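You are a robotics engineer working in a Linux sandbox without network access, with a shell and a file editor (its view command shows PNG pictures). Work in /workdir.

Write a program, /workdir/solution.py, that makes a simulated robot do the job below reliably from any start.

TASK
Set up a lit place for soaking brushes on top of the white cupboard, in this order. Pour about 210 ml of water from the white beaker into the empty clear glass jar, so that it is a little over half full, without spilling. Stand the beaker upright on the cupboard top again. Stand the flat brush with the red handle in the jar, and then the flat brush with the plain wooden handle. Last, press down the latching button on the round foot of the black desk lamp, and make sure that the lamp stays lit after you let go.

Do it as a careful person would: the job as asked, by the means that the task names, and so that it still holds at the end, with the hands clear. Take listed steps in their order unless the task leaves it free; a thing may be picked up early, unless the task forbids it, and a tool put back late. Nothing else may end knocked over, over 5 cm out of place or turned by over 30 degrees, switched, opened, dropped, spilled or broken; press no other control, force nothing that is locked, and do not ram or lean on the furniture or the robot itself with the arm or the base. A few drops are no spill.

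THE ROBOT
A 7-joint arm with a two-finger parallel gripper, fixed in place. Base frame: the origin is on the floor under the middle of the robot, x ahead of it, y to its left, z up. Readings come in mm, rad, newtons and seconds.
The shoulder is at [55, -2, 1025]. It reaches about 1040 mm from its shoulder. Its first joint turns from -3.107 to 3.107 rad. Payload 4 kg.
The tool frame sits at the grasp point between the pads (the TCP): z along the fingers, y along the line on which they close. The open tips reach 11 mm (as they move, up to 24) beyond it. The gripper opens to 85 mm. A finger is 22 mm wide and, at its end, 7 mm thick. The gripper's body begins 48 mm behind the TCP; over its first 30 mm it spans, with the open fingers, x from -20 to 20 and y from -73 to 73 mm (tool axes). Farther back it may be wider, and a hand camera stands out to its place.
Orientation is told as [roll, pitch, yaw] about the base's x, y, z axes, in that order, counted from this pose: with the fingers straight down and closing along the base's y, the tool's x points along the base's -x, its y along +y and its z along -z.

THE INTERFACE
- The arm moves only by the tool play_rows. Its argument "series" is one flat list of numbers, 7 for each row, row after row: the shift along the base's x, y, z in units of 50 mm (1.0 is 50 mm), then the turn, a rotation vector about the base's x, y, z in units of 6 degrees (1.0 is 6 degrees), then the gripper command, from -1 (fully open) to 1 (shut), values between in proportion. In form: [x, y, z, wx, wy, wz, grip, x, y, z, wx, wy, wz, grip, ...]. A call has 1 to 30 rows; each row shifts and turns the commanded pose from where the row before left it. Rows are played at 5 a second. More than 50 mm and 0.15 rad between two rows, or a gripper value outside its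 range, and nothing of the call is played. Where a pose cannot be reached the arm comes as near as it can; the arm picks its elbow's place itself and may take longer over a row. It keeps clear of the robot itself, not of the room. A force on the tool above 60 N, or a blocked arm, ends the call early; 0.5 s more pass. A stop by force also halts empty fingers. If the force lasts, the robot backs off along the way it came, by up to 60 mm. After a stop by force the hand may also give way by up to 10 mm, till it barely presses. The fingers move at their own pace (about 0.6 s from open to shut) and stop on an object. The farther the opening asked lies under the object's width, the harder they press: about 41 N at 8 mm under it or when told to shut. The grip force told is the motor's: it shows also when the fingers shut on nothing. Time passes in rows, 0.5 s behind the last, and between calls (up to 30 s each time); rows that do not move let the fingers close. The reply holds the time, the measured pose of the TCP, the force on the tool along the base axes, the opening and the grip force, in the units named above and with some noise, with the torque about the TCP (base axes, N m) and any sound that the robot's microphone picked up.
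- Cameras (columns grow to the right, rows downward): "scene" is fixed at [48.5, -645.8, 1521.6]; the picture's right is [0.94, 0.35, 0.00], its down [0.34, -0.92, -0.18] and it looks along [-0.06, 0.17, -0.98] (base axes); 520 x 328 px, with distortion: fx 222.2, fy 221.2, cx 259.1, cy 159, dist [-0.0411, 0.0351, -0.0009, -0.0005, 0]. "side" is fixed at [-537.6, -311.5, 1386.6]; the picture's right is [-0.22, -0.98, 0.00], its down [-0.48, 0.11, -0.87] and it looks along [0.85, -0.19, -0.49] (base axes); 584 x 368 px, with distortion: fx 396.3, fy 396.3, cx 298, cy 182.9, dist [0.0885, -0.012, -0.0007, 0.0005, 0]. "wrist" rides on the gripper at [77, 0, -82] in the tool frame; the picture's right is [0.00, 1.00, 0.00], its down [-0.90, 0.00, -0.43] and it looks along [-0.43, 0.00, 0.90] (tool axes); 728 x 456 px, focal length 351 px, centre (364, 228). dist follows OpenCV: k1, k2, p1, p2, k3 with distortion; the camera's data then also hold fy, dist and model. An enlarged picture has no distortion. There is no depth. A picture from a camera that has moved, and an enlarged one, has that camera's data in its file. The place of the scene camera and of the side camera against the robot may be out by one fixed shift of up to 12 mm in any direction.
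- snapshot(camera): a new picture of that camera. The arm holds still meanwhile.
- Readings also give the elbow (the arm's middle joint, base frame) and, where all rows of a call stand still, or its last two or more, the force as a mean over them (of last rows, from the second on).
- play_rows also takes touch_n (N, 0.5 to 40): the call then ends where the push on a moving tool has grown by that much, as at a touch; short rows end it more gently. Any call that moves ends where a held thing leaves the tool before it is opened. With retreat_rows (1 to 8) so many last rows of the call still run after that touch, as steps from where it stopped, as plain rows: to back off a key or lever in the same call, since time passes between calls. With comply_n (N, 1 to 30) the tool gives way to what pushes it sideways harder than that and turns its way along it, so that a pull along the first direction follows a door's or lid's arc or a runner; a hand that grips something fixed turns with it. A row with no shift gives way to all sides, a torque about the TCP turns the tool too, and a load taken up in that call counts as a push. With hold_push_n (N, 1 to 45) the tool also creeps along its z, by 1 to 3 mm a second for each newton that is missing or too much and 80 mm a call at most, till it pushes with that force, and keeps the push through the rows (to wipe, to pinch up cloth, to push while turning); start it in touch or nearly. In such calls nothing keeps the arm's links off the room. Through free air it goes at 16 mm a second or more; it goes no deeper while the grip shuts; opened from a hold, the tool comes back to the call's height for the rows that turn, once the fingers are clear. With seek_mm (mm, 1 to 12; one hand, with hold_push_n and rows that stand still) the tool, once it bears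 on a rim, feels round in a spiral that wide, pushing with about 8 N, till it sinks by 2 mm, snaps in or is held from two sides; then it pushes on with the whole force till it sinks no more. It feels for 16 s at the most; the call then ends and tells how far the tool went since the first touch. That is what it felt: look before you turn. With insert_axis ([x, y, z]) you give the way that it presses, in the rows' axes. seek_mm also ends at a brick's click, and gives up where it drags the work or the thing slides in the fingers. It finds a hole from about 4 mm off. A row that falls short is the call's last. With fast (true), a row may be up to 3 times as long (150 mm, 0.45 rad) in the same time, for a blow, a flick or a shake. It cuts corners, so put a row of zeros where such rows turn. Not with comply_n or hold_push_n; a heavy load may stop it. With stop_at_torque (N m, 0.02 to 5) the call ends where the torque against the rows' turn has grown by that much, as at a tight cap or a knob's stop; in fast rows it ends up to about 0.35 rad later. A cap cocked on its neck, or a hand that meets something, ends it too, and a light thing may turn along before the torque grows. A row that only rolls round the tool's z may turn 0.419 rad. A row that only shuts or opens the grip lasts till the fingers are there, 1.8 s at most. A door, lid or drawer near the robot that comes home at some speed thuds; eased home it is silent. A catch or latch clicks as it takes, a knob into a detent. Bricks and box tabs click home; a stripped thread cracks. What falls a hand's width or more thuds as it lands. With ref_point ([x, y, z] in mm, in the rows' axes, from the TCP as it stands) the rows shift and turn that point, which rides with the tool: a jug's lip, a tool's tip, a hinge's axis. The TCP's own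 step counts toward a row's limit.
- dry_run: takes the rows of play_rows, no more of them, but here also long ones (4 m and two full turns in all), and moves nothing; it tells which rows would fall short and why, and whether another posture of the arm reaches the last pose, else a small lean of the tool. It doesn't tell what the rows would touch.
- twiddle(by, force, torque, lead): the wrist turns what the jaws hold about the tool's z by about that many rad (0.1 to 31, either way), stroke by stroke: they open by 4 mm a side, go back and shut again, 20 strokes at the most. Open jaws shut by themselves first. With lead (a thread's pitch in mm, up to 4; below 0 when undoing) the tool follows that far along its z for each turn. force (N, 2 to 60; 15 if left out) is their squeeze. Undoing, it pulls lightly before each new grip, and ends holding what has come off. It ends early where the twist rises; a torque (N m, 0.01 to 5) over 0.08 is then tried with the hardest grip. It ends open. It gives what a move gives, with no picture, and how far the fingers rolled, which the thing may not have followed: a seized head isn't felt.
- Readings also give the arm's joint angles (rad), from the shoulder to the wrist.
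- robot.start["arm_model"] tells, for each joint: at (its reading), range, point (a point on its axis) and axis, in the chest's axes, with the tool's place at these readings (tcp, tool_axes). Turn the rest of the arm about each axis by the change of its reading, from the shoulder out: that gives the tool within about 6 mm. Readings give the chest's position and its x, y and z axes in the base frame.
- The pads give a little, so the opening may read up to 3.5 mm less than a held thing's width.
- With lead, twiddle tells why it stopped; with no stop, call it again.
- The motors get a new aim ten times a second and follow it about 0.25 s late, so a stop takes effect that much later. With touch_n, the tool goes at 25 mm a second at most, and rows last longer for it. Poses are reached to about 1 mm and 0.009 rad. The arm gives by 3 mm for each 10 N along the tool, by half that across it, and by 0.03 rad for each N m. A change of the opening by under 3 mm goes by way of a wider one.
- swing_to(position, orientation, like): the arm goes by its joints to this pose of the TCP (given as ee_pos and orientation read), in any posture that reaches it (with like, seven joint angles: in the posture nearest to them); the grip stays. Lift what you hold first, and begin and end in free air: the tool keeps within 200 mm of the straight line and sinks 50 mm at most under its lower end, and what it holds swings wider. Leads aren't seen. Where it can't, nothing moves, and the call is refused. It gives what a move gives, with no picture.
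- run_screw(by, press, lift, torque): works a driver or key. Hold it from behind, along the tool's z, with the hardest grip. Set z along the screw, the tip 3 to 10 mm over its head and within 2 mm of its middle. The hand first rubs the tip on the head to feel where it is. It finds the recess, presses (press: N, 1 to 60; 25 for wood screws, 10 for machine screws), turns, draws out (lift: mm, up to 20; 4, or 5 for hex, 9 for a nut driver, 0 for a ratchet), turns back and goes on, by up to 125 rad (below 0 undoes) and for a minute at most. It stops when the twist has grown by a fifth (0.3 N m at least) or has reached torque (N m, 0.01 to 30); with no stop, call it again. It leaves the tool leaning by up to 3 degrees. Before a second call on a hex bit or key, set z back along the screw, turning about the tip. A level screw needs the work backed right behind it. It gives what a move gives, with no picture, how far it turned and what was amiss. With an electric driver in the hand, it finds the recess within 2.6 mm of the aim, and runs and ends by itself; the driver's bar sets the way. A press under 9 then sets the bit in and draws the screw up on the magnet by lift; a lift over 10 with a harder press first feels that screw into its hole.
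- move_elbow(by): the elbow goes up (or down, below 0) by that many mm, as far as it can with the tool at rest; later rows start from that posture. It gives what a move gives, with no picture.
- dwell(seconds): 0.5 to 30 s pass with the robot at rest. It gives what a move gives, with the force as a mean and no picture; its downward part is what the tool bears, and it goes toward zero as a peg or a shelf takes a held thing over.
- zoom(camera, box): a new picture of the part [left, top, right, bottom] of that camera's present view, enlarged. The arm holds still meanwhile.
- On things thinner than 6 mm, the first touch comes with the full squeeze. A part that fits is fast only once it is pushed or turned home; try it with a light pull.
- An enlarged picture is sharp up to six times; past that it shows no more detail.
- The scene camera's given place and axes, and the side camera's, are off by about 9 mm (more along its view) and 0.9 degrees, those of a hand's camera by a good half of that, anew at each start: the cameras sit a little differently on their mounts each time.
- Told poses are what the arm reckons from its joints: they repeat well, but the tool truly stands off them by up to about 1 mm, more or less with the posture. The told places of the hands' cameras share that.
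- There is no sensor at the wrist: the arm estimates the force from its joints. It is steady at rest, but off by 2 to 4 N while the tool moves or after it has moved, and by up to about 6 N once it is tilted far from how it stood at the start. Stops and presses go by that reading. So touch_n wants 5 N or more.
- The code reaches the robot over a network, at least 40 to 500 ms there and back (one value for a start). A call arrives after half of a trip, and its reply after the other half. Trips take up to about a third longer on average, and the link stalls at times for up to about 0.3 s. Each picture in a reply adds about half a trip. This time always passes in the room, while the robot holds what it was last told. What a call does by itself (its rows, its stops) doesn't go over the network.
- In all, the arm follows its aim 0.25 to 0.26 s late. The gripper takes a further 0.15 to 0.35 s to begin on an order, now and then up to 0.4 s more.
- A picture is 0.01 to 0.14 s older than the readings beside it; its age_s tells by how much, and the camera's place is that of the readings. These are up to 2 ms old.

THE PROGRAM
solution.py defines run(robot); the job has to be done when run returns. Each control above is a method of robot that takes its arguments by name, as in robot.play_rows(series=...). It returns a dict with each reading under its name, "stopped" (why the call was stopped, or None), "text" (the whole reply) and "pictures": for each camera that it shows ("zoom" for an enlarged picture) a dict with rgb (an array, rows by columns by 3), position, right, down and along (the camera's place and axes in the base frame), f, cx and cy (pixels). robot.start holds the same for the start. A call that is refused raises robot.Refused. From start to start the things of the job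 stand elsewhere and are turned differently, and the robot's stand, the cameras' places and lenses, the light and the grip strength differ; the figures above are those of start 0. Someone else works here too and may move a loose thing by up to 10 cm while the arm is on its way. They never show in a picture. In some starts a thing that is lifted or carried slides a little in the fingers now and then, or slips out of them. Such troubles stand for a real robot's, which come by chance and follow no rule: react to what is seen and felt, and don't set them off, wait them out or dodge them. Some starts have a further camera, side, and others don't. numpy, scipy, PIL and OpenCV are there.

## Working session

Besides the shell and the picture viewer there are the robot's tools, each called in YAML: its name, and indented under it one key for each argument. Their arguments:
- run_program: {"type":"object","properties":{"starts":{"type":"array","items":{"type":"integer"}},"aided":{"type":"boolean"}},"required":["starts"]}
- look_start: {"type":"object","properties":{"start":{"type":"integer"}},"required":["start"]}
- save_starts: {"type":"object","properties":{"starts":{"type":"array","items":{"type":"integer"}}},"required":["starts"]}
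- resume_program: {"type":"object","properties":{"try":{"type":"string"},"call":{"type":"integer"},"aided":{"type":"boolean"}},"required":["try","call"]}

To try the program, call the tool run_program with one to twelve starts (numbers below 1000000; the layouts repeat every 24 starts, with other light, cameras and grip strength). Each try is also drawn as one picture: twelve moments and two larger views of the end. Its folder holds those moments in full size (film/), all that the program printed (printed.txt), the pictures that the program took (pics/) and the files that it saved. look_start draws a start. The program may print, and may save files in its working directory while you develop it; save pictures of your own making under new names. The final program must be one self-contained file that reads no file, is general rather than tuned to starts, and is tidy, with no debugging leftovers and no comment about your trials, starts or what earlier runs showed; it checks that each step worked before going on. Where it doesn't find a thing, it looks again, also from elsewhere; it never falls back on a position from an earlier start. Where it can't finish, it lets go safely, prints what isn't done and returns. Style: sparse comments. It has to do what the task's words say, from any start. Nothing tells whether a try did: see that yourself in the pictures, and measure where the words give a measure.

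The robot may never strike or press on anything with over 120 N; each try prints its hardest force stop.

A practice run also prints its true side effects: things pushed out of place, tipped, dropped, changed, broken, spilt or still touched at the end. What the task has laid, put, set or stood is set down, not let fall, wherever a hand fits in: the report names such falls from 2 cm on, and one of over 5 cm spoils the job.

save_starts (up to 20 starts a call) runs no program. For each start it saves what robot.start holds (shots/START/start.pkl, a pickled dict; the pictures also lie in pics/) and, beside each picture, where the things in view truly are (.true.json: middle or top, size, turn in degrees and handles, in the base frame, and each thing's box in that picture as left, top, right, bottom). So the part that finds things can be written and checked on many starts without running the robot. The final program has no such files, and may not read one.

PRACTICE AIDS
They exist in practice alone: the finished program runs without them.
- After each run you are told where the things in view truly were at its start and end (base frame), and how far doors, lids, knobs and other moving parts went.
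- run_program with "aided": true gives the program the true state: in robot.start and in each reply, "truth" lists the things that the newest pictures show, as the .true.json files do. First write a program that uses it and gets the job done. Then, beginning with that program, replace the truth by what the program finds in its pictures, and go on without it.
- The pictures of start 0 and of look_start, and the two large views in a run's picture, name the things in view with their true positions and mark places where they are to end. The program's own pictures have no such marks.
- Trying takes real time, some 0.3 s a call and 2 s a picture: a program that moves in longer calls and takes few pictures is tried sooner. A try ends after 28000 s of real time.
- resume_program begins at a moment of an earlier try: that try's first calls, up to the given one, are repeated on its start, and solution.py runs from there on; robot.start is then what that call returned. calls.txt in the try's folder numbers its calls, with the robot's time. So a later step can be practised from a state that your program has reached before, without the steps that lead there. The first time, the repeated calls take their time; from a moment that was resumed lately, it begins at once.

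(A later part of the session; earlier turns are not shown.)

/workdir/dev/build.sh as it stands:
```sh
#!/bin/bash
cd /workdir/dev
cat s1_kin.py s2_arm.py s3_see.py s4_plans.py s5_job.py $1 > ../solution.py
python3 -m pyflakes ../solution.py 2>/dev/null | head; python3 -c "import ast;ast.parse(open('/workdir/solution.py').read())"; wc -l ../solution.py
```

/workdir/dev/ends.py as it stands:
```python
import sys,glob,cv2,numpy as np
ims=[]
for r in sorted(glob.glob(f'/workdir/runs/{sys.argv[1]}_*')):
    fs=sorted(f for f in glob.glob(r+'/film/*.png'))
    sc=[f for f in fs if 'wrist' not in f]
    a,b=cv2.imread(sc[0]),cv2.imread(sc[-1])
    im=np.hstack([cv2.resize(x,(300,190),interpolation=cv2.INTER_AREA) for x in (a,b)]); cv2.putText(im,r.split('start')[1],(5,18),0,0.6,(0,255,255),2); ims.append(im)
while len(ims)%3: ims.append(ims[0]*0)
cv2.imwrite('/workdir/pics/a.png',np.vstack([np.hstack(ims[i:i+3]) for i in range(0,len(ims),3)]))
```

```bash
cd /workdir/dev; ./build.sh; wc -l ../solution.py; grep -n -E "open\(|pickle|truth|trace" ../solution.py | head; cd /workdir; python3 dev/ends.py 058; ls runs | tail -15
```

```text
1907 ../solution.py
1907 ../solution.py
320:    def retrace(self, way):
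649:def trace_ring(view, ring, centre, radius):
1350:                seen.append((share, view, centre, trace_ring(view, ring, centre, radius)))
1519:        self.arm.retrace(way)
057_start346
057_start348
057_start353
058_start337
058_start340
058_start342
058_start352
058_start355
058_start356
058_start359
058_start360
058_start363
058_start370
058_start372
058_start377
```

```bash
cd /workdir/runs/058_start377; ls; cat printed.txt | tail -30; grep -v -E "search_ring|= find |> find |pic " out.txt | cut -c1-190 | head -150
```

```text
calls.txt
film
film.png
log.pkl
out.txt
pics
printed.txt
solution.py
Pouring was interrupted: the arm was stopped on its way.
The beaker has slipped out of the fingers.
The jar holds about 218 ml.
Stopped: the wooden brush no longer stands in the jar. Not done: checking that the brushes still stand.
    0 > find_cupboard 
    0  = find_front (V) [  57.9    -4.88 1 -> ([ 327.28 -232.66  800.  ],[-0.71  0.7   0.  ]) 
    0 > survey 
    0  > sweep (jar,beaker)
    6   spot foot True [ 820.67 -143.41  812.  ] 
    9   spot foot False [ 820.67 -143.41  812.  ] 
   12   spot foot True [ 827.27 -133.71  812.  ] 
   12   spot jar True [ 590.02 -474.11  895.  ] 
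   12   spot beaker True [ 406.69 -490.86  920.  ] 
   12  = sweep  -> (V0,V1,V2) 3.0s
   12  = find_front (V0,V1,V2) [  57.9     -> ([ 413.3 -147.9  800. ],[-0.71  0.71  0.  ]) 
   19   spot jar True [ 591.77 -475.86  895.  ] 
   26   spot jar True [ 593.   -478.69  895.  ] 
   30   spot beaker True [ 403.94 -492.61  920.  ] 
   35   spot beaker True [ 405.29 -490.18  920.  ] 
   35  = fit_mount (((V0,band37,<(89, 2)> -> [-0.91  1.32 -7.12  0.01 -0.    0.  ] 
   35  = find_front (V0,V1,V2) [  57.9     -> ([ 402.93 -157.31  800.  ],[-0.71  0.71  0.  ]) 
   35  spot foot True [ 834.87 -133.33  812.  ] 
   35  = search_brush V0 red [ 482.85 -340.5 -> (([ 768.66 -256.02  805.  ],R),0.55,True) 
   35  = search_brush V1 red [ 502.97 -320.3 -> (([ 768.04 -257.45  805.  ],R),0.72,True) 
   35  = search_brush V2 red [ 642.82 -180.3 -> (([ 768.49 -257.8   805.  ],R),0.67,True) 
   35  spot red True [ 680.04 -209.96  805.  ] 
   35  = search_brush V0 wood [ 482.85 -340. -> (([ 532.06 -230.09  805.  ],R),0.74,True) 
   35  = search_brush V1 wood [ 502.97 -320. -> (([ 532.03 -230.07  805.  ],R),0.78,True) 
   35  = search_brush V2 wood [ 642.82 -180. -> (([ 531.54 -231.14  805.  ],R),0.77,True) 
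   35  spot wood True [ 610.06 -292.61  805.  ] 
   35 > fill_jar 
   35  > water_in beaker
   41    spot beaker True [ 406.28 -492.29  920.  ] 
   41   = water_level V7 beaker [ 406.28 -49 -> 71.03 
   46    spot beaker True [ 406.12 -492.33  920.  ] 
   46   = water_level V8 beaker [ 406.12 -49 -> 71.28 
   46  = water_in  -> 366.91 
   46  > take_beaker 
   46   = plan_beaker  -> ((375.03,1,35),[-0.7   0.39  0.    1.67  0.58  0.65 -1.01],-51.26) 
   49   play_rows call 19 at [ 376.3 -441.  1052.9] F [0.4, 2.2, -3.0] op 41.6 
   54   spot beaker True [ 405.55 -493.69  920.  ] 
   58   play_rows call 23 at [ 449.6 -481.8  908.2] F [0.6, 1.1, -1.4] op 41.6 
   60   play_rows call 24 at [ 449.9 -481.7  909.2] F [0.5, -0.8, 0.1] op 9.2 
   61   = beaker_in_hand V10 ([ 449.8 -481.8  9 -> ([ 6.52 44.49 -3.42],R) 
   65   play_rows call 27 at [ 449.9 -481.4 1035.4] F [-1.0, 1.4, -2.9] op 0.0 stopped in row 5: the held thing left the tool; the commanded pose is now the measured one
   65   ! take_beaker Failed('the arm was stopped on its way')
   65  > recover 
   69   play_rows call 29 at [ 450.  -481.4 1035.1] F [-0.2, 1.1, -2.1] op 42.0 
   70   play_rows call 30 at [ 450.2 -481.6 1032.9] F [-1.0, 0.5, -1.6] op 42.0 
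   72   spot jar True [ 593.38 -476.28  895.  ] 
   72  > water_in beaker
   76    spot beaker False [ 405.55 -493.69  920.  ] 
   83    spot beaker False [ 405.55 -493.69  920.  ] 
   83    > sweep (beaker) -50 60
   89     spot foot False [ 834.87 -133.33  812.  ] 
   92     spot foot False [ 834.87 -133.33  812.  ] 
   95     spot foot True [ 832.87 -133.33  812.  ] 
   95     spot beaker True [ 425.46 -342.87  920.  ] 
   95    = sweep  -> (V14,V15,V16) 1.9s
  101    spot beaker True [ 425.89 -342.86  920.  ] 
  101   = water_level V17 beaker [ 425.89 -3 -> 56.17 
  105    spot beaker True [ 426.41 -342.18  920.  ] 
  105   = water_level V18 beaker [ 426.41 -3 -> 54.43 
  105  = water_in  -> 276.04 2.8s
  105  > take_beaker 
  105   = plan_beaker  -> ((375.03,1,35),[-0.35  0.27  0.    1.85  0.73  0.78 -1.43],-52.13) 
  107   play_rows call 49 at [ 366.9 -343.3 1052.9] F [-0.6, 2.4, -1.0] op 42.0 
  114   spot beaker True [ 425.31 -343.7   920.  ] 
  118   play_rows call 53 at [ 469.  -332.   908.1] F [-1.6, 1.5, -1.6] op 42.0 
  120   play_rows call 54 at [ 469.  -332.2  908.8] F [-2.2, 0.5, 0.4] op 9.2 
  122   = beaker_in_hand V20 ([ 469.5 -332.   9 -> ([ 6.13 44.21 -3.  ],R) 
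  126  = take_beaker  -> 1 1.3s
  126  > pour 1 276.04 210.00
  126   = plan_pour ([ 6.13 44.21 -3.  ],R -> ([-8.49  8.48 95.  ],[-0.68 -0.74  0.  ]) 
  129   = beaker_in_hand V21 ([ 523.9 -352.7 10 -> ([ 5.88 44.3  -3.91],R) 
  129   spot jar True [ 593.37 -476.64  895.  ] 
  137   = beaker_in_hand V22 ([ 625.  -421.5 10 -> ([ 7.23 44.33 -3.97],R) 
  144   = beaker_in_hand V23 ([ 619.5 -424.6  9 -> ([ 7.18 44.95 -4.12],R) 
  144   = ring_shows V23 band37 [ 593.37 -4 -> True 
  161  > set_beaker_down 
  163   = beaker_in_hand V24 ([ 467.  -330.2 10 -> ([ 6.64 44.31 -4.95],R) 
  170   play_rows call 72 at [ 466.8 -331.2  924.1] F [-0.9, 1.3, -3.2] op 8.0 
  174   play_rows call 73 at [ 468.2 -331.7  910.2] F [-1.6, 0.9, -0.7] op 8.0 stopped in row 12: the force on the tool changed by as much as was asked; the commanded pose now lies on the ro
  175   play_rows call 74 at [ 467.  -331.5  909.5] F [-1.6, 0.9, -3.5] op 42.4 
  178  > water_in beaker
  180    spot beaker True [ 425.36 -346.01  920.  ] 
  180   = water_level V25 beaker [ 425.36 -3 -> 17.30 
  184    spot beaker True [ 426.25 -345.25  920.  ] 
  184   = water_level V26 beaker [ 426.25 -3 -> None 
  192    spot beaker True [ 425.62 -345.74  920.  ] 
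  192   = water_level V27 beaker [ 425.62 -3 -> None 
  198    spot beaker True [ 426.77 -344.78  920.  ] 
  198   = water_level V28 beaker [ 426.77 -3 -> None 
  204    spot beaker True [ 426.91 -345.09  920.  ] 
  204   = water_level V29 beaker [ 426.91 -3 -> None 
  210    spot beaker True [ 425.67 -345.85  920.  ] 
  210   = water_level V30 beaker [ 425.67 -3 -> None 
  210  > water_in jar
  218    spot jar True [ 593.73 -476.88  895.  ] 
  218   = water_level V31 jar [ 593.73 -476. -> 57.05 
  223    spot jar True [ 594.1  -476.12  895.  ] 
  223   = water_level V32 jar [ 594.1  -476. -> 57.12 
  223  = water_in  -> 218.00 
  223 > stand_brush red
  223  > fetch red
  227    = search_brush V33 red [ 646.6  -176. -> (([ 770.06 -258.82  805.  ],R),0.80,True) 
  227    spot red True [ 682.1  -211.26  805.  ] 
  227   = search_brush V33 wood [ 570.32 -252 -> (([ 532.73 -233.93  805.  ],R),0.75,False) 
  227   spot wood False [ 610.06 -292.61  805.  ] 
  227   = plan_brush ([ 770.06 -258.82  805 -> ((150,20,0,1),[-0.59  0.54 -0.5   1.57  0.5   0.8   2.53],-15.00) 
  227   > pick red (150,20,0,1) [-0.59  0.54 -0.5   1.57  0.5   0.8   2.53]
  230    play_rows call 97 at [ 608.4 -234.2 1002. ] F [-0.3, 0.7, -1.9] op 30.4 
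  242    play_rows call 101 at [ 630.3 -183.   834.7] F [0.5, 3.6, -2.6] op 30.4 
  245    play_rows call 102 at [ 630.4 -183.4  826. ] F [-0.5, 1.7, -0.5] op 30.4 stopped in row 11: the force on the tool changed by as much as was asked; the commanded pose now lies on the
  246    play_rows call 103 at [ 630.6 -183.5  828.5] F [-0.2, 1.4, -1.7] op 30.4 
  247    play_rows call 104 at [ 630.5 -183.5  828.2] F [1.0, 1.0, -2.3] op 9.6 
  252  > insert red
  263    spot jar True [ 593.69 -476.78  895.  ] 
  263   = brush_in_hand V35 ([ 504.5 -461.4 10 -> (([-136.43    0.11   86.92],R),0.79) 
  270   REFUSED swing_to it found no way there; nothing moved
  279   = brush_in_hand V36 ([ 497.9 -477.4 10 -> (([-138.36    0.12   86.62],R),0.67) 
  282   play_rows call 116 at [ 498.7 -478.  1065.3] F [-0.7, 2.5, -5.6] op 9.6 
  288   play_rows call 117 at [ 518.9 -477.   947.8] F [-1.4, 1.9, -6.3] op 9.6 
  291   play_rows call 118 at [ 518.6 -476.9  931.6] F [-2.1, 2.0, -4.0] op 9.6 
  292   play_rows call 119 at [ 518.6 -476.8  932.1] F [-0.7, 1.9, -5.6] op 9.6 
  294   play_rows call 120 at [ 518.5 -476.8  933.4] F [-1.8, 1.0, -5.2] op 30.4 
  297  = insert  -> V37 3.2s
  297  > standing red (V37)
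  305   spot jar True [ 593.4  -477.14  895.  ] 
  305   = search_standing (V37,V38) red [ 593.4  -> (([ 627.89 -476.46  805.  ],[ 512.02 -478.04  968.01]),0.51) 
  305  = standing  -> ([ 627.89 -476.46  805.  ],[ 512.02 -478.04  968.01]) 
  305 > stand_brush wood
  305  > fetch wood
  309    = search_brush V39 wood [ 570.32 -252 -> (([ 532.9  -233.45  805.  ],R),0.83,True) 
  309    spot wood True [ 611.57 -295.18  805.  ] 
  309   = plan_brush ([ 532.9  -233.45  805 -> None 
  309   = plan_brush ([585.45 -56.82 805.   -> ((140,12,0,1),[-0.46  0.85  0.    0.85 -0.17  1.56 -0.92],-27.49) 
  309   = plan_relay ([ 532.9  -233.45  805 -> ((120,0,0,1),[-0.5   0.91  0.    0.72 -0.    1.51 -0.17],([585.45 -56.82 805.  ],R),None) 
  309   > pick wood (120,0,0,1) [-0.5   0.91  0.    0.72 -0.    1.51 -0.17]
  312    play_rows call 128 at [ 528.2 -306.8  999.7] F [1.3, 1.1, -1.9] op 30.0 
  337    play_rows call 137 at [ 627.9 -308.1  832.4] F [-0.9, 0.4, -2.1] op 30.0 
  340    play_rows call 138 at [ 627.6 -307.5  823.9] F [-1.3, -0.6, 1.7] op 30.4 stopped in row 10: the force on the tool changed by as much as was asked; the commanded pose now lies on the
  341    play_rows call 139 at [ 628.1 -308.   826.1] F [-0.8, 0.9, 0.8] op 30.4 
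  343    play_rows call 140 at [ 628.  -308.   825.9] F [0.3, 0.9, -0.5] op 9.6 
  345   > lay ([585.45 -56.82 805.  ],R)
  350    play_rows call 143 at [ 606.5 -174.9  832.5] F [-0.1, 0.6, -0.2] op 9.6 
  352    play_rows call 144 at [ 607.1 -175.2  824.5] F [-1.5, 0.7, 2.3] op 9.2 
  354    play_rows call 145 at [ 606.9 -174.9  824. ] F [-0.8, 1.4, -0.2] op 30.0 
  359    = search_brush V41 wood [ 635.36 -187 -> (([585.98 -56.09 805.  ],R),0.78,True) 
  359    spot wood True [ 603.33 -154.58  805.  ] 
  359   = plan_brush ([585.98 -56.09 805.   -> ((140,12,0,1),[-0.46  0.86  0.    0.85 -0.17  1.56 -0.93],-20.94) 
  359   > pick wood (140,12,0,1) [-0.46  0.86  0.    0.85 -0.17  1.56 -0.93]
  361    play_rows call 149 at [ 573.8 -134.6 1013.6] F [-0.2, 0.7, -0.9] op 30.0 
  369    play_rows call 153 at [ 611.6 -199.7  834.1] F [-0.9, 1.3, -0.2] op 30.0 
```

View /workdir/pics/a.png

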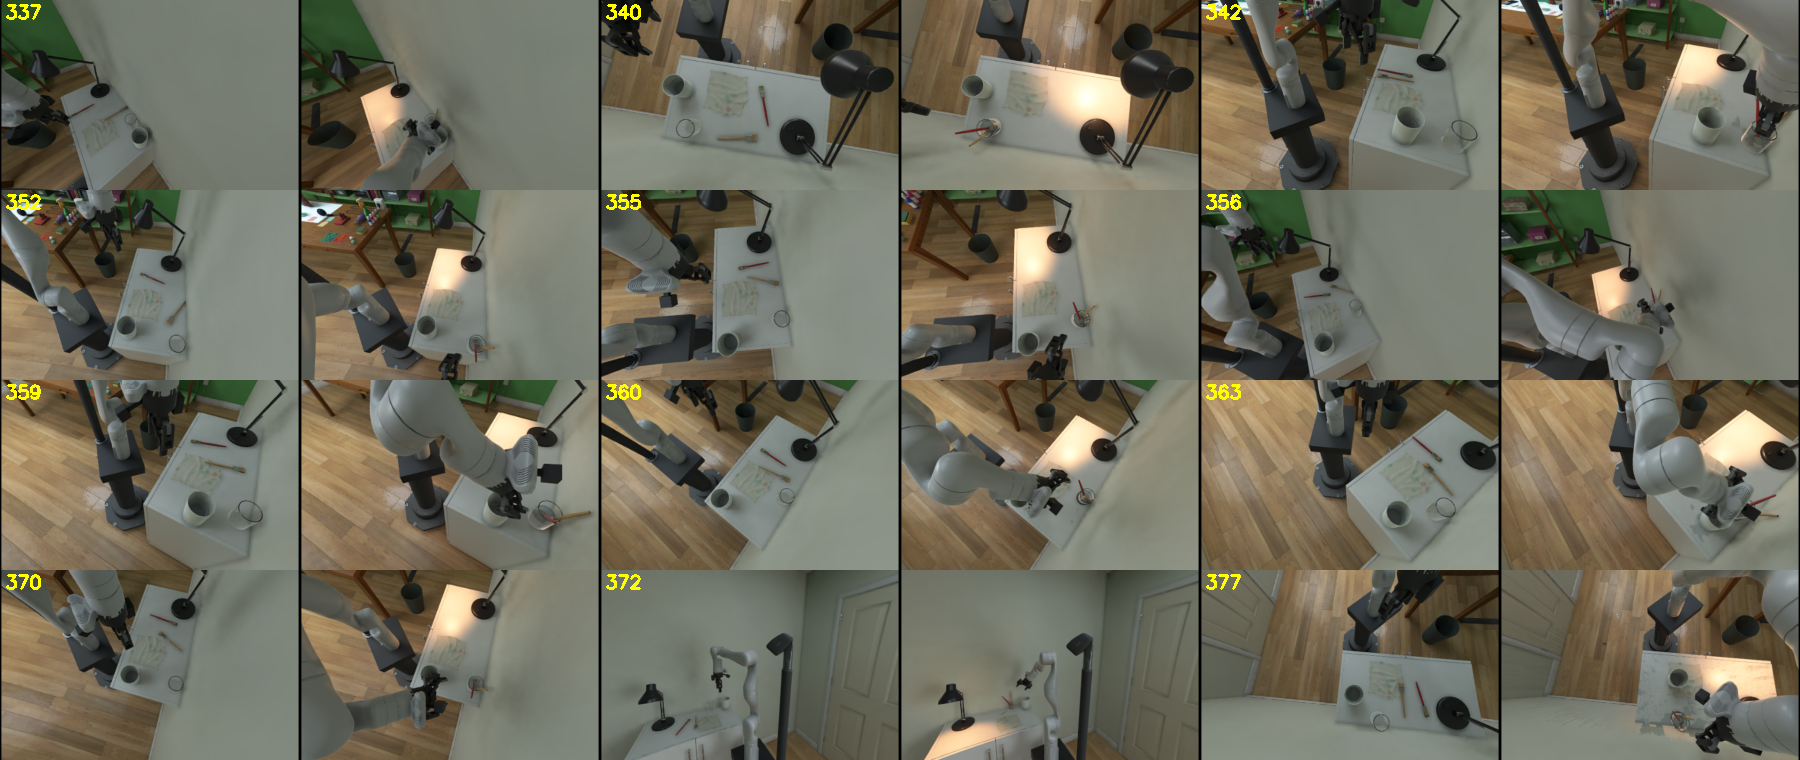

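```bash
cd /workdir/runs/058_start377; grep -v -E "search_ring|= find |> find |pic " out.txt | cut -c1-220 | tail -n +150; cat /workdir/dev/s5_job.py
```

```text
  369    play_rows call 153 at [ 611.6 -199.7  834.1] F [-0.9, 1.3, -0.2] op 30.0 
  372    play_rows call 154 at [ 611.6 -199.5  825.7] F [-1.5, 0.6, -0.2] op 30.0 stopped in row 10: the force on the tool changed by as much as was asked; the commanded pose now lies on the row's line, as far along as t
  373    play_rows call 155 at [ 611.8 -199.8  827.7] F [-1.3, 0.3, -1.3] op 30.0 
  375    play_rows call 156 at [ 611.8 -199.7  827.6] F [-0.9, 0.6, -1.5] op 9.6 
  379  > insert wood
  389    REFUSED swing_to it found no way there; nothing moved
  389    REFUSED swing_to it found no way there; nothing moved
  401    spot jar True [ 593.46 -476.14  895.  ] 
  401   = brush_in_hand V43 ([ 593.9 -352.9 10 -> (([-133.54    0.66   69.28],R),0.75) 
  410   = brush_in_hand V44 ([ 580.8 -428.9 10 -> (([-132.05    0.43   75.88],R),0.67) 
  413   play_rows call 172 at [ 580.6 -428.8 1079. ] F [-0.2, 0.7, -3.0] op 9.6 
  419   play_rows call 173 at [ 581.  -428.3  962. ] F [-0.3, 1.0, -2.3] op 9.6 
  422   play_rows call 174 at [ 580.9 -428.4  952.5] F [-0.7, -0.2, -3.1] op 9.6 stopped in row 11: the force on the tool changed by as much as was asked; the commanded pose now lies on the row's line, as far along as th
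  423   play_rows call 175 at [ 580.7 -428.4  953.3] F [-0.2, 0.6, -3.3] op 9.6 
  425   play_rows call 176 at [ 580.8 -428.5  953.7] F [-0.4, 0.3, -4.6] op 30.4 
  428  = insert  -> V45 4.2s
  428  > standing wood (V45)
  435   spot jar False [ 593.46 -476.14  895.  ] 
  441   spot jar False [ 593.46 -476.14  895.  ] 
  450   spot jar True [ 593.77 -476.29  895.  ] 
  450   = search_standing (V45,V48) wood [ 593.7 -> (([ 587.25 -457.89  805.  ],[ 580.52 -433.42 1003.38]),0.60) 
  450  = standing  -> ([ 587.25 -457.89  805.  ],[ 580.52 -433.42 1003.38]) 1.4s
  450 > press_button 11
  450  > find_button 
  461    spot foot True [ 837.73 -133.04  812.  ] 
  461   = search_button V49 [ 837.73 -133.04   -> ([ 899.73 -169.04  825.  ],0.12) 
  469   = search_button V50 [ 837.73 -133.04   -> ([ 785.33 -145.04  825.  ],0.25) 
  475   = search_button V51 [ 837.73 -133.04   -> ([ 785.33 -145.84  825.  ],0.22) 
  475  = find_button  -> [ 785.33 -145.84  825.  ] 1.0s
  475  = plan_button [ 785.33 -145.84  825. -> ((45,22),[-0.37  1.03  0.    0.64 -0.36  1.33  1.22],-16.25) 
  477  play_rows call 196 at [ 722.  -149.9  903.6] F [-0.9, 1.6, -2.3] op 0.0 
  484  = search_button V52 [ 837.73 -133.04   -> ([ 785.73 -144.64  825.  ],0.29) 
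  488  play_rows call 200 at [ 785.9 -145.4  862. ] F [-1.3, 0.2, -1.2] op 0.0 
  493  play_rows call 201 at [ 785.5 -145.8  849.5] F [1.1, 2.4, 1.1] op 0.0 stopped in row 16: the force on the tool changed by as much as was asked; the commanded pose now lies on the row's line, as far along as the to
  496 play_rows call 203 at [ 768.8 -160.9  924.6] F [-1.2, 0.7, -1.4] op 0.0 
  502 = brightening V52 V53 -> 0.56 
  502 > check_jar 
  504  play_rows call 207 at [ 768.8 -161.9  926. ] F [-1.9, 2.2, -1.4] op 85.2 
  504  > standing red
  509   spot jar False [ 593.77 -476.29  895.  ] 
  517   spot jar False [ 593.77 -476.29  895.  ] 
  523   spot jar True [ 593.58 -476.23  895.  ] 
  523   = search_standing (V56) red [ 593.58 -47 -> (([ 624.24 -475.37  805.  ],[ 512.25 -477.46  970.69]),0.61) 
  523  = standing  -> ([ 624.24 -475.37  805.  ],[ 512.25 -477.46  970.69]) 1.1s
  523  > standing wood
  529   spot jar False [ 593.58 -476.23  895.  ] 
  537   spot jar False [ 593.58 -476.23  895.  ] 
  544   spot jar False [ 593.58 -476.23  895.  ] 
  544  ! check_jar Failed('the wooden brush no longer stands in the jar')
  544 > recover 
  548  play_rows call 225 at [ 569.2 -426.9 1134.3] F [-1.5, 0.3, -1.4] op 85.2 


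# ---------------------------------------------------------------- the job

TITLES = {"beaker": "the beaker", "jar": "the jar", "foot": "the lamp",
          "red": "the red brush", "wood": "the wooden brush"}
WIDTHS = {"red": 24.0, "wood": 30.0}
POUR_LAG, LEAST_PINCH = 7.6, 4.7


class Eye:
    """Finds things with the hand's camera and keeps the room's model up to date."""

    def __init__(self, robot, arm):
        self.robot, self.arm, self.room = robot, arm, None
        self.mount = np.zeros(6)
        self.sightings = {name: [] for name in RINGS}
        self.lying = {}

    def see(self):
        picture = self.robot.snapshot(camera="wrist")["pictures"]["wrist"]
        return View(picture, self.mount, self.arm.measured, self.arm.opening)

    def look(self, *place, **wishes):
        """A view as plan_look is asked for it, or None if the hand cannot get there."""
        q = plan_look(self.arm, *place, **wishes)
        if q is None:
            return None
        try:
            self.arm.travel(q)
        except NoWay:
            return None
        return self.see()

    def middle(self, name):
        if name in self.room.places:
            return self.room.places[name] + UP * RINGS[name].height
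        return brush_middle(self.lying[name]) if name in self.lying else None

    def strip(self, point, half_length):
        """A rectangle over the whole depth of the top."""
        room = self.room
        middle = room.front + room.along * dot(point - room.front, room.along) - room.out * (TOP_DEPTH / 2 - 15)
        return middle, (room.along, room.out), (half_length, TOP_DEPTH / 2 + 20)

    def spot(self, name, views, anywhere=False):
        """Notes where the views show a thing, if they do; it is sought near its last place or anywhere."""
        if name in WIDTHS:
            areas = [self.strip(view.aim(), 450) if anywhere else self.strip(self.middle(name), 240) for view in views]
            brush, _, sure = max((search_brush(view, name, *area) for view, area in zip(views, areas)),
                                 key=lambda found: found[1])
            if brush is not None and (sure or anywhere):
                self.lying[name] = brush
                return True
            return False
        ring, series, seen = RINGS[name], self.sightings[name], []
        for view in views:
            area = self.strip(view.aim(), 520) if anywhere else (self.middle(name), np.eye(3), (115, 115))
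            centre, radius, share = search_ring(view, ring, *area)
            if share > ring.least_share:
                seen.append((share, view, centre, trace_ring(view, ring, centre, radius)))
        for _, view, centre, pixels in sorted(seen, key=lambda found: found[0]):
            place = at_height(centre, TOP) if pixels is None else ring_place(view, ring, pixels)[0]
            if series and norm(place - self.room.places[name]) > 25:
                series.clear()
            self.room.places[name] = place
            if pixels is not None:
                series.append((view, ring, pixels))
        return bool(seen)

    def sweep(self, names, further=0.0, nearer=0.0):
        """Looks over the top, with the views shifted further along it and nearer to its front by so much."""
        room, views = self.room, []
        start = room.front + room.along * (dot(self.arm.kinematics.shoulder - room.front, room.along) + further)
        for along, back in ((30, 330), (60, 170), (260, 250)):
            view = self.look(start + room.along * along - room.out * (back - nearer), 420, 15, facing=-room.out)
            if view:
                views.append(view)
                self.spot("foot", [view], "foot" not in room.places)
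        if not views:
            raise Failed("the hand cannot look over the top")
        for name in names:
            self.spot(name, views, True)
        return views

    def find(self, name, distance, slant, unlike=(), like=None):
        """A near view of a thing. Where it does not show, the hand looks from other sides and over the whole top."""
        unlike, misses = list(unlike), 0
        for _ in range(8):
            if misses in (2, 4, 6) or self.middle(name) is None:
                self.sweep([name], *((120, 0), (-50, 60), (70, 130), (0, 0))[misses // 2])
            target, wider = self.middle(name), misses % 2
            view = target is not None and self.look(target, distance * (1 + 0.3 * wider), slant + 12 * wider, (name,),
                                                    unlike, like, beam=45 if name in RINGS else 25)
            if not view or not self.spot(name, [view]):
                misses += 1
                unlike.append(self.arm.pose[1])
            elif norm(self.middle(name) - target) < 45:
                return view
        raise Failed(f"{TITLES[name]} is not to be seen")

    def find_cupboard(self):
        arm, pictures = self.arm, self.robot.start["pictures"]
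        shoulder, (p, R) = arm.kinematics.shoulder, arm.pose
        views = [View(pictures["wrist"], self.mount, arm.measured, arm.opening)]
        inward = unit(level(shoulder - p))
        front = find_front(views, shoulder)
        for roll, pitch in ((50, 0), (-50, 0), (0, 25), (0, -25)):
            if front is None:
                arm.move([(p + 40 * (inward + UP), turn_about(np.cross(inward, UP), pitch) @ turn_about(UP, roll) @ R)])
                views.append(self.see())
                front = find_front(views, shoulder)
        if front is None:
            raise Failed("the cupboard is not to be seen")
        fixed = [View(picture) for camera, picture in pictures.items() if camera != "wrist"]
        self.room = arm.room = Room(*front, [view.told[0] for view in fixed])
        for view in sorted(fixed, key=lambda view: -view.told[1][2, 2]) + views:
            centre, _, share = search_ring(view, RINGS["foot"], *self.strip(shoulder, 900))
            if share > RINGS["foot"].least_share:
                self.room.places["foot"] = at_height(centre, TOP)

    def note_front(self, views):
        front = find_front(views, self.arm.kinematics.shoulder)
        if front:
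            self.room.set_front(*front)

    def survey(self):
        """Finds everything, and the camera's offset on its mount from how the rims show in different views."""
        room, names = self.room, ("jar", "beaker")
        views = self.sweep(names)
        self.note_front(views)
        for name in names:
            self.find(name, 190, 8)
            self.find(name, 240, 30, [self.arm.pose[1]])
        series = [self.sightings[name] for name in names]
        if min(map(len, series)) < 2:
            raise Failed("the rims do not show clearly")
        self.mount[:] = fit_mount(series)
        places = np.array([[ring_place(*sighting)[0] for sighting in sightings[-2:]] for sightings in series])
        if norm(places[:, 0] - places[:, 1]).max() > 3:
            for sightings in series:
                sightings.clear()
            raise Failed("the views do not agree")
        room.places.update(zip(names, places.mean(1)))
        self.note_front(views)
        room.cloth = find_cloth(views, *self.strip(places.mean((0, 1)) + room.along * 280, 280))
        for name in ("foot", *WIDTHS):
            self.spot(name, views, True)

    def water_in(self, name):
        """The millilitres in the jar or the beaker, once two views agree on the level; else None."""
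        heights, unlike = [], []
        for slant in (32, 24, 40, 32, 20, 36):
            view = self.find(name, 230, slant, unlike)
            unlike.append(self.arm.pose[1])
            height = water_level(view, name, self.room.places[name])
            if height is not None:
                agreeing = [other for other in heights if abs(other - height) < 2.5]
                if agreeing:
                    return water_ml(name, np.mean(agreeing + [height]))
                heights.append(height)
        return None

    def standing(self, name, views=()):
        """The ends of a brush if it stands in the jar, else None."""
        views, unlike = list(views), []
        for slant in (35, 45, 25):
            view = self.look(self.room.places["jar"] + UP * 120, 310, slant, skip=("jar", "standing"), unlike=unlike)
            unlike.append(self.arm.pose[1])
            if view and self.spot("jar", [view]):
                views = views[-1:] + [view]
                ends, mark = search_standing(views, name, self.room.places["jar"])
                if mark > 0.47:
                    return ends
        return None

    def find_button(self):
        """The button's top, once two views agree on it. While it is in doubt, the whole foot is kept in view."""
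        view, foot, unlike = self.find("foot", 280, 25), self.room.places["foot"], []
        button, margin = search_button(view, foot)
        for slant in (15, 40, 28, 15, 35, 22):
            view = self.look(button if margin > 0.12 else foot + UP * BUTTON_HEIGHT, 180, slant, ("foot",), unlike)
            unlike.append(self.arm.pose[1])
            if view:
                before, (button, margin) = button, search_button(view, foot)
                if margin > 0.1 and norm(button - before) < 6:
                    return button
        raise Failed("the lamp's button is not to be seen")


class Job:
    def __init__(self, robot):
        self.robot, self.arm = robot, Arm(robot)
        self.eye = Eye(robot, self.arm)
        self.holds, self.held, self.home, self.way = None, None, None, []
        self.has_tipped, self.pinch_doubts = False, 0
        self.reached_jar, self.missed, self.blocked = False, 0, []
        self.unlit, self.faults = None, []

    @property
    def room(self):
        return self.arm.room

    def persist(self, step, tries):
        """Repeats a step, from a safe state, till it goes through."""
        for attempt in range(tries):
            try:
                return step(attempt)
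            except (Failed, self.robot.Refused) as trouble:
                if attempt == tries - 1:
                    raise
                print(f"Trying again: {trouble}.")
                self.recover()

    def hold(self, name, held):
        self.holds, self.held, self.arm.load = name, held, np.zeros((0, 4))
        if name in WIDTHS:
            balls = brush_balls(WIDTHS[name])
            self.arm.load = np.c_[held[0] + balls[:, :3] @ held[1].T, balls[:, 3]]

    def has_lost_hold(self):
        return self.holds is not None and self.arm.opening < 2.5

    def check_hold(self):
        if self.has_lost_hold():
            raise Failed("the fingers are empty")

    def back_out(self):
        way, self.way = self.way, []
        self.arm.retrace(way)

    def release(self, opening, way):
        self.arm.open_to(opening)
        self.hold(None, None)
        self.way = way
        self.back_out()

    def recover(self):
        for _ in range(2):
            with suppress(Failed, self.robot.Refused):
                return self.make_safe()
        self.make_safe()

    def make_safe(self):
        self.arm.wait(1.0)
        if self.has_lost_hold():
            print(f"{TITLES[self.holds].capitalize()} has slipped out of the fingers.")
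        if self.holds is None or self.has_lost_hold():
            self.release(max(self.arm.opening, PINCH_OPENING if self.holds == "beaker" else BRUSH_OPENING), self.way)
< truncated lines 301-333 >
...t, in_jar = self.persist(lambda _: (eye.water_in("beaker"), eye.water_in("jar")), 2)
            if left is None and in_jar is None:
                raise Failed("the water is not to be seen")
            filled = max(in_jar or 0, 0 if left is None else filled + water - left)
            if filled > WANTED_ML - 25:
                print(f"The jar holds about {in_jar or filled:.0f} ml.")
                if left and in_jar and at_first - left - in_jar > 20:
                    self.faults.append(f"about {at_first - left - in_jar:.0f} ml of water seem to have been spilled")
                return
        raise Failed("too little water has reached the jar")

    def take_beaker(self):
        """Pinches the beaker's wall and lifts it; tells on which side of the lip the camera is."""
        arm, room, eye = self.arm, self.room, self.eye
        plan, expected = plan_beaker(arm), room.places["beaker"]
        if not plan:
            raise Failed("the beaker is out of reach")
        options, q, _ = plan
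        arm.open_to(PINCH_OPENING)
        arm.travel(q)
        self.way = way_to_beaker(beaker_grip(expected, *options)[0])[:3]
        arm.move(self.way[:2], 20)
        if not eye.spot("beaker", [eye.see()]) or norm(room.places["beaker"] - expected) > 8:
            raise Failed("the beaker has been moved")
        grip, self.home = beaker_grip(room.places["beaker"], *options)
        *self.way, lifted = way_to_beaker(grip)
        arm.move([grip], 8, touch_n=9)
        arm.open_to(0)
        if not LEAST_PINCH < arm.opening < 13:
            arm.open_to(PINCH_OPENING)
            raise Failed("the fingers have missed the beaker's wall")
        self.hold("beaker", relative(grip, sagged(grip, self.home)))
        self.way = [lifted, grip]
        arm.move([shifted(grip, UP * 25)], 8)
        if not self.beaker_hangs_well(eye.see()):
            self.lower_beaker(self.home)
            raise Failed("the beaker has slid in the fingers")
        arm.move([lifted], 20)
        self.way = []
        self.check_hold()
        return options[1]

    def beaker_hangs_well(self, view):
        """Measures how the beaker hangs. If its rim is not found, it is taken to have slid to the fingertips."""
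        self.check_hold()
        held, thin = beaker_in_hand(view, self.arm.measured, self.held), self.arm.opening < LEAST_PINCH
        if held is None and (thin or self.pinch_doubts < 2):
            self.pinch_doubts += 1
            held = at_fingertips(self.held)
        self.hold("beaker", held or self.held)
        return pinch_depth(self.held) > 0

    def see_past_beaker(self):
        view = self.eye.see()
        if not self.beaker_hangs_well(view):
            raise Failed("the beaker has slid in the fingers")
        view.hide([beaker_balls()[:, :3] * [1.08, 1.08, 1] + UP * 2], carried(self.arm.measured, self.held))
        return view

    def carry(self, beakers, mm, rad):
        self.arm.move([holding(beaker, self.held) for beaker in beakers], mm, rad)

    def pour(self, side, water, wanted):
        room, onset, doubted = self.room, brimming_tilt(water), False
        for _ in range(5):
            plan, expected = plan_pour(self.arm, self.held, side), room.places["jar"]
            if not plan:
                raise Failed("the beaker cannot be tipped over the jar")
            offset, way = plan
            self.carry(way_to_jar(expected + offset, way, side, onset - 5)[:1], 18, 0.06)
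            if not self.eye.spot("jar", [self.see_past_beaker()]):
                raise Failed("the jar has been moved")
            if norm(room.places["jar"] - expected) > 6:
                doubted = False
                continue
            mouth = room.places["jar"] + offset
            path = way_to_jar(mouth, way, side, onset - 5)
            self.way = [holding(beaker, self.held) for beaker in path]
            self.carry(path[1:3], 15, 0.045)
            self.carry(path[3:4], 10, 0.03)
            self.see_past_beaker()
            self.carry(path[4:], 4, 0.01)
            self.arm.wait(1.5)
            if ring_shows(self.see_past_beaker(), RINGS["jar"], room.places["jar"]) or doubted:
                break
            doubted = True
            self.back_out()
        else:
            raise Failed("the jar does not stay in place")
        self.has_tipped = True
        rows = pouring(mouth, way, onset, brimming_tilt(water - wanted) + POUR_LAG)
        if self.arm.play([holding(beaker, self.held) for beaker in rows]):
            self.arm.wait(2.0)
        self.carry([over_jar(mouth, way, 12, onset - 13, 18)], 10, 0.04)
        self.way = self.way[:3]
        self.back_out()

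    def set_beaker_down(self):
        """Stands the beaker where it stood, or as near to there as the top is free."""
        self.back_out()
        for shift in free_spots(self.room, self.home, self.held, self.eye.lying.values()):
            place = shifted(self.home, shift)
            self.carry([shifted(place, UP * CARRY)], 20, 0.08)
            self.beaker_hangs_well(self.eye.see())
            if self.lower_beaker(place):
                return
            self.back_out()
        raise Failed("there is no room for the beaker")

    def lower_beaker(self, place):
        """Lets go once the top is felt to bear the beaker. False if something higher is met."""
        arm, down = self.arm, holding(place, self.held)
        self.way = [shifted(down, UP * CARRY), down]
        if arm.follow([shifted(down, UP * 12)], 10, touch_n=9):
            arm.follow([shifted(down, UP * (pinch_depth(self.held) - 20))], 2, touch_n=8)
        if arm.pose[0][2] - down[0][2] > 10 and not self.has_lost_hold():
            return False
        self.room.places["beaker"] = at_height(place[0], TOP)
        self.release(PINCH_OPENING, way_to_beaker(arm.pose)[:3])
        return True

    # ---- the brushes

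    def stand_brush(self, name):
        self.reached_jar, self.missed, self.blocked = False, 0, []

        def attempt(_):
            if self.holds is None and not (self.reached_jar and self.stands(name)):
                self.reached_jar = False
                self.fetch(name)
            if self.holds and not self.stands(name, [self.insert(name)]):
                raise Failed(f"{TITLES[name]} does not stand in the jar")

        self.persist(attempt, 8)

    def stands(self, name, views=()):
        ends = self.eye.standing(name, views)
        self.room.standing = self.room.standing[:list(WIDTHS).index(name)]
        if ends is not None:
            self.room.standing.append(ends)
            self.eye.lying.pop(name, None)
        return ends is not None

    def fetch(self, name):
        """Takes a brush up by its handle; one that lies awkwardly is first laid down anew or drawn clear."""
        arm, eye = self.arm, self.eye
        for _ in range(5):
            view = eye.find(name, 300, 8)
            for other in set(eye.lying) - {name}:
                eye.spot(other, [view])
            scene = eye.lying[name], [brush for other, brush in eye.lying.items() if other != name], WIDTHS[name]
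            if plan := plan_brush(arm, *scene):
                self.pick(name, *plan[:2])
                return self.back_out()
            if plan := plan_relay(arm, *scene):
                self.relay(name, *plan)
            elif plan := plan_drag(arm, *scene):
                self.drag(name, *plan)
            else:
                break
        raise Failed(f"{TITLES[name]} cannot be gripped where it lies")

    def relay(self, name, options, q, place, over_place):
        self.pick(name, options, q)
        if over_place is not None:
            self.back_out()
            self.arm.travel(over_place)
        self.lay(place)

    def drag(self, name, options, q, pull):
        arm = self.arm
        arm.open_to(0)
        arm.travel(q)
        hover, near, pressed = self.way = way_to_press(*options)
        arm.move([hover, near], 8, touch_n=9)
        arm.follow([pressed], 1.5, touch_n=6)
        arm.move([shifted(arm.pose, UP * 2)], 2)
        start = arm.pose[0]
        arm.follow([shifted(arm.pose, pull)], 5, touch_n=9)
        drawn = level(arm.pose[0] - start)
        self.eye.lying[name] = shifted(self.eye.lying[name], drawn)
        self.way = [shifted(pose, drawn) for pose in self.way]
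        self.back_out()

    def pick(self, name, options, q):
        arm, expected = self.arm, self.eye.lying[name]
        arm.open_to(BRUSH_OPENING)
        arm.travel(q)
        self.way = way_to_brush(brush_grip(expected, *options))[:3]
        arm.move(self.way[:2], 20)
        line = brush_middle(expected), -expected[1][:, 2]
        brush, mark, _ = fit_lying(self.eye.see(), name, *line, np.arange(-6, 7, 2.0))
        if mark < 0.42 or norm(brush[0] - expected[0]) > 9:
            raise Failed(f"{TITLES[name]} has been moved")
        *self.way, low, high = way_to_brush(brush_grip(brush, *options))
        grip = self.way[2]
        arm.move([shifted(grip, UP * 7)], 8, touch_n=9)
        arm.follow([shifted(grip, -UP * 9)], 1.5, touch_n=6)
        if arm.pose[0][2] - grip[0][2] > 4.5:
            raise Failed(f"something is in the way of the fingers at {TITLES[name]}")
        closing_drop = 1.0 - 10 * abs(grip[1][2, 1])
        arm.move([shifted(arm.pose, UP * (1.0 + closing_drop - 0.7 * min(self.missed, 2)))], 3)
        arm.open_to(0)
        if not 6 < arm.opening < 13.5:
            self.missed += 1
            raise Failed(f"the fingers have missed {TITLES[name]}")
        self.hold(name, relative(arm.measured, brush))
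        self.home, self.way = (brush, q), [high, low, grip]
        arm.move([low], 8)

    def see_brush(self, view):
        """Measures how the brush sits in the fingers, and tells by how much that has changed."""
        self.check_hold()
        before = self.held
        held, mark = brush_in_hand(View(view.picture, view.mount), self.arm.measured, self.holds, before)
        if mark > 0.3:
            self.hold(self.holds, held)
        return norm(self.held[0] - before[0])

    def lay(self, place):
        arm, name, down = self.arm, self.holds, holding(place, self.held)
        self.way = [shifted(arm.pose, UP * 80), arm.pose, *way_to_lay(arm.pose, down)]
        arm.move(self.way[2:4], 20)
        self.way = [shifted(down, UP * 100), down]
        if arm.follow([shifted(down, UP * 7)], 8, touch_n=9):
            arm.follow([shifted(down, -UP * 1.5)], 1.5, touch_n=6)
        self.eye.lying[name] = place
        self.release(BRUSH_OPENING, way_to_brush(arm.pose)[:3])

    def put_brush_back(self):
        place, q = self.home
        self.arm.travel(q)
        self.lay(place)

    def insert(self, name):
        """Lowers the brush to the jar's floor and lets go; gives a view from the withdrawn hand."""
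        arm, room, width = self.arm, self.room, WIDTHS[name]

        def planned():
            plan = plan_standing(arm, self.held, width, self.blocked)
            if not plan:
                self.put_brush_back()
                raise Failed(f"{TITLES[name]} cannot be stood up from this grip")
            return plan

        expected = room.places["jar"]
        view = self.eye.find("jar", 300, 20, like=planned()[1])
        self.see_brush(view)
        if room.standing and norm(room.places["jar"] - expected) > 10:
            self.stands("red", [view])
        self.reached_jar = True
        for _ in range(3):
            plan = planned()
            arm.travel(plan[1])
            if self.see_brush(self.eye.see()) < 12:
                break
        goal = standing_brush(room.places["jar"], *plan[0], width)
        above, entry, down, *away = way_into_jar(room.places["jar"], goal, self.held)
        self.way = [above, entry, down]
        arm.move([above], 12)
        if arm.follow([entry, shifted(down, UP * 8)], 8, touch_n=7):
            arm.follow([shifted(down, -UP * 8)], 1.5, touch_n=5)
        self.check_hold()
        if arm.pose[0][2] - down[0][2] > 15:
            self.blocked.append(plan[0][0])
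            raise Failed(f"{TITLES[name]} has met something in the jar")
        arm.move([shifted(arm.pose, UP * 1.5)], 2)
        self.release(BRUSH_OPENING, away[::-1] + [arm.pose])
        room.standing.append((goal[0], goal[0] + goal[1][:, 2] * BRUSH_LENGTH))
        return self.eye.see()

    # ---- the lamp

    def light_lamp(self):
        def attempt(count):
            if not self.lamp_is_lit():
                self.press_button(min(11 + 5 * count, 26))
                if not self.lamp_is_lit():
                    raise Failed("the lamp has not stayed lit")

        self.persist(attempt, 5)

    def lamp_is_lit(self):
        """Compares the view with the one taken from the same place before the first press."""
        if self.unlit is None:
            return False
        q, dark = self.unlit
        self.arm.open_to(0)
        self.arm.travel(q)
        self.arm.wait(3.0)
        return brightening(dark, self.eye.see()) > 0.15

    def press_button(self, force):
        arm, eye = self.arm, self.eye
        button = eye.find_button()
        plan = plan_button(arm, button)
        if not plan:
            raise Failed("the lamp's button is out of reach")
        options, q, _ = plan
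        arm.open_to(0)
        arm.travel(q)
        view = eye.see()
        self.unlit = self.unlit or (q, view)
        seen, margin = search_button(view, self.room.places["foot"])
        if margin > 0.1 and norm(seen - button) < 5:
            button = (button + seen) / 2
        hover, near, pressed = self.way = way_to_press(button, *options)
        arm.move([hover, near], 8, touch_n=9)
        arm.follow([shifted(pressed, -UP * (2 + 0.45 * force))], 1.5, touch_n=force)
        self.back_out()

    def check_jar(self):
        self.arm.open_to(85)
        for name in WIDTHS:
            if self.eye.standing(name) is None:
                raise Failed(f"{TITLES[name]} no longer stands in the jar")


def run(robot):
    job = Job(robot)
    steps = [("finding the things", job.get_bearings),
             ("pouring the water and standing the beaker down", job.fill_jar),
             ("standing the red brush in the jar", lambda: job.stand_brush("red")),
             ("standing the wooden brush in the jar", lambda: job.stand_brush("wood")),
             ("switching the lamp on", job.light_lamp),
             ("checking that the brushes still stand", job.check_jar)]
    for done, (_, step) in enumerate(steps):
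        try:
            step()
        except Exception as trouble:
            print(f"Stopped: {trouble}. Not done: {'; '.join(title for title, _ in steps[done:])}.")
            try:
                job.let_go()
            except (Failed, robot.Refused) as trouble:
                print(f"The hand could not be cleared: {trouble}.")
            return
    print(", but ".join(["Both brushes stand in the water and the lamp is lit", *job.faults]) + ".")
```

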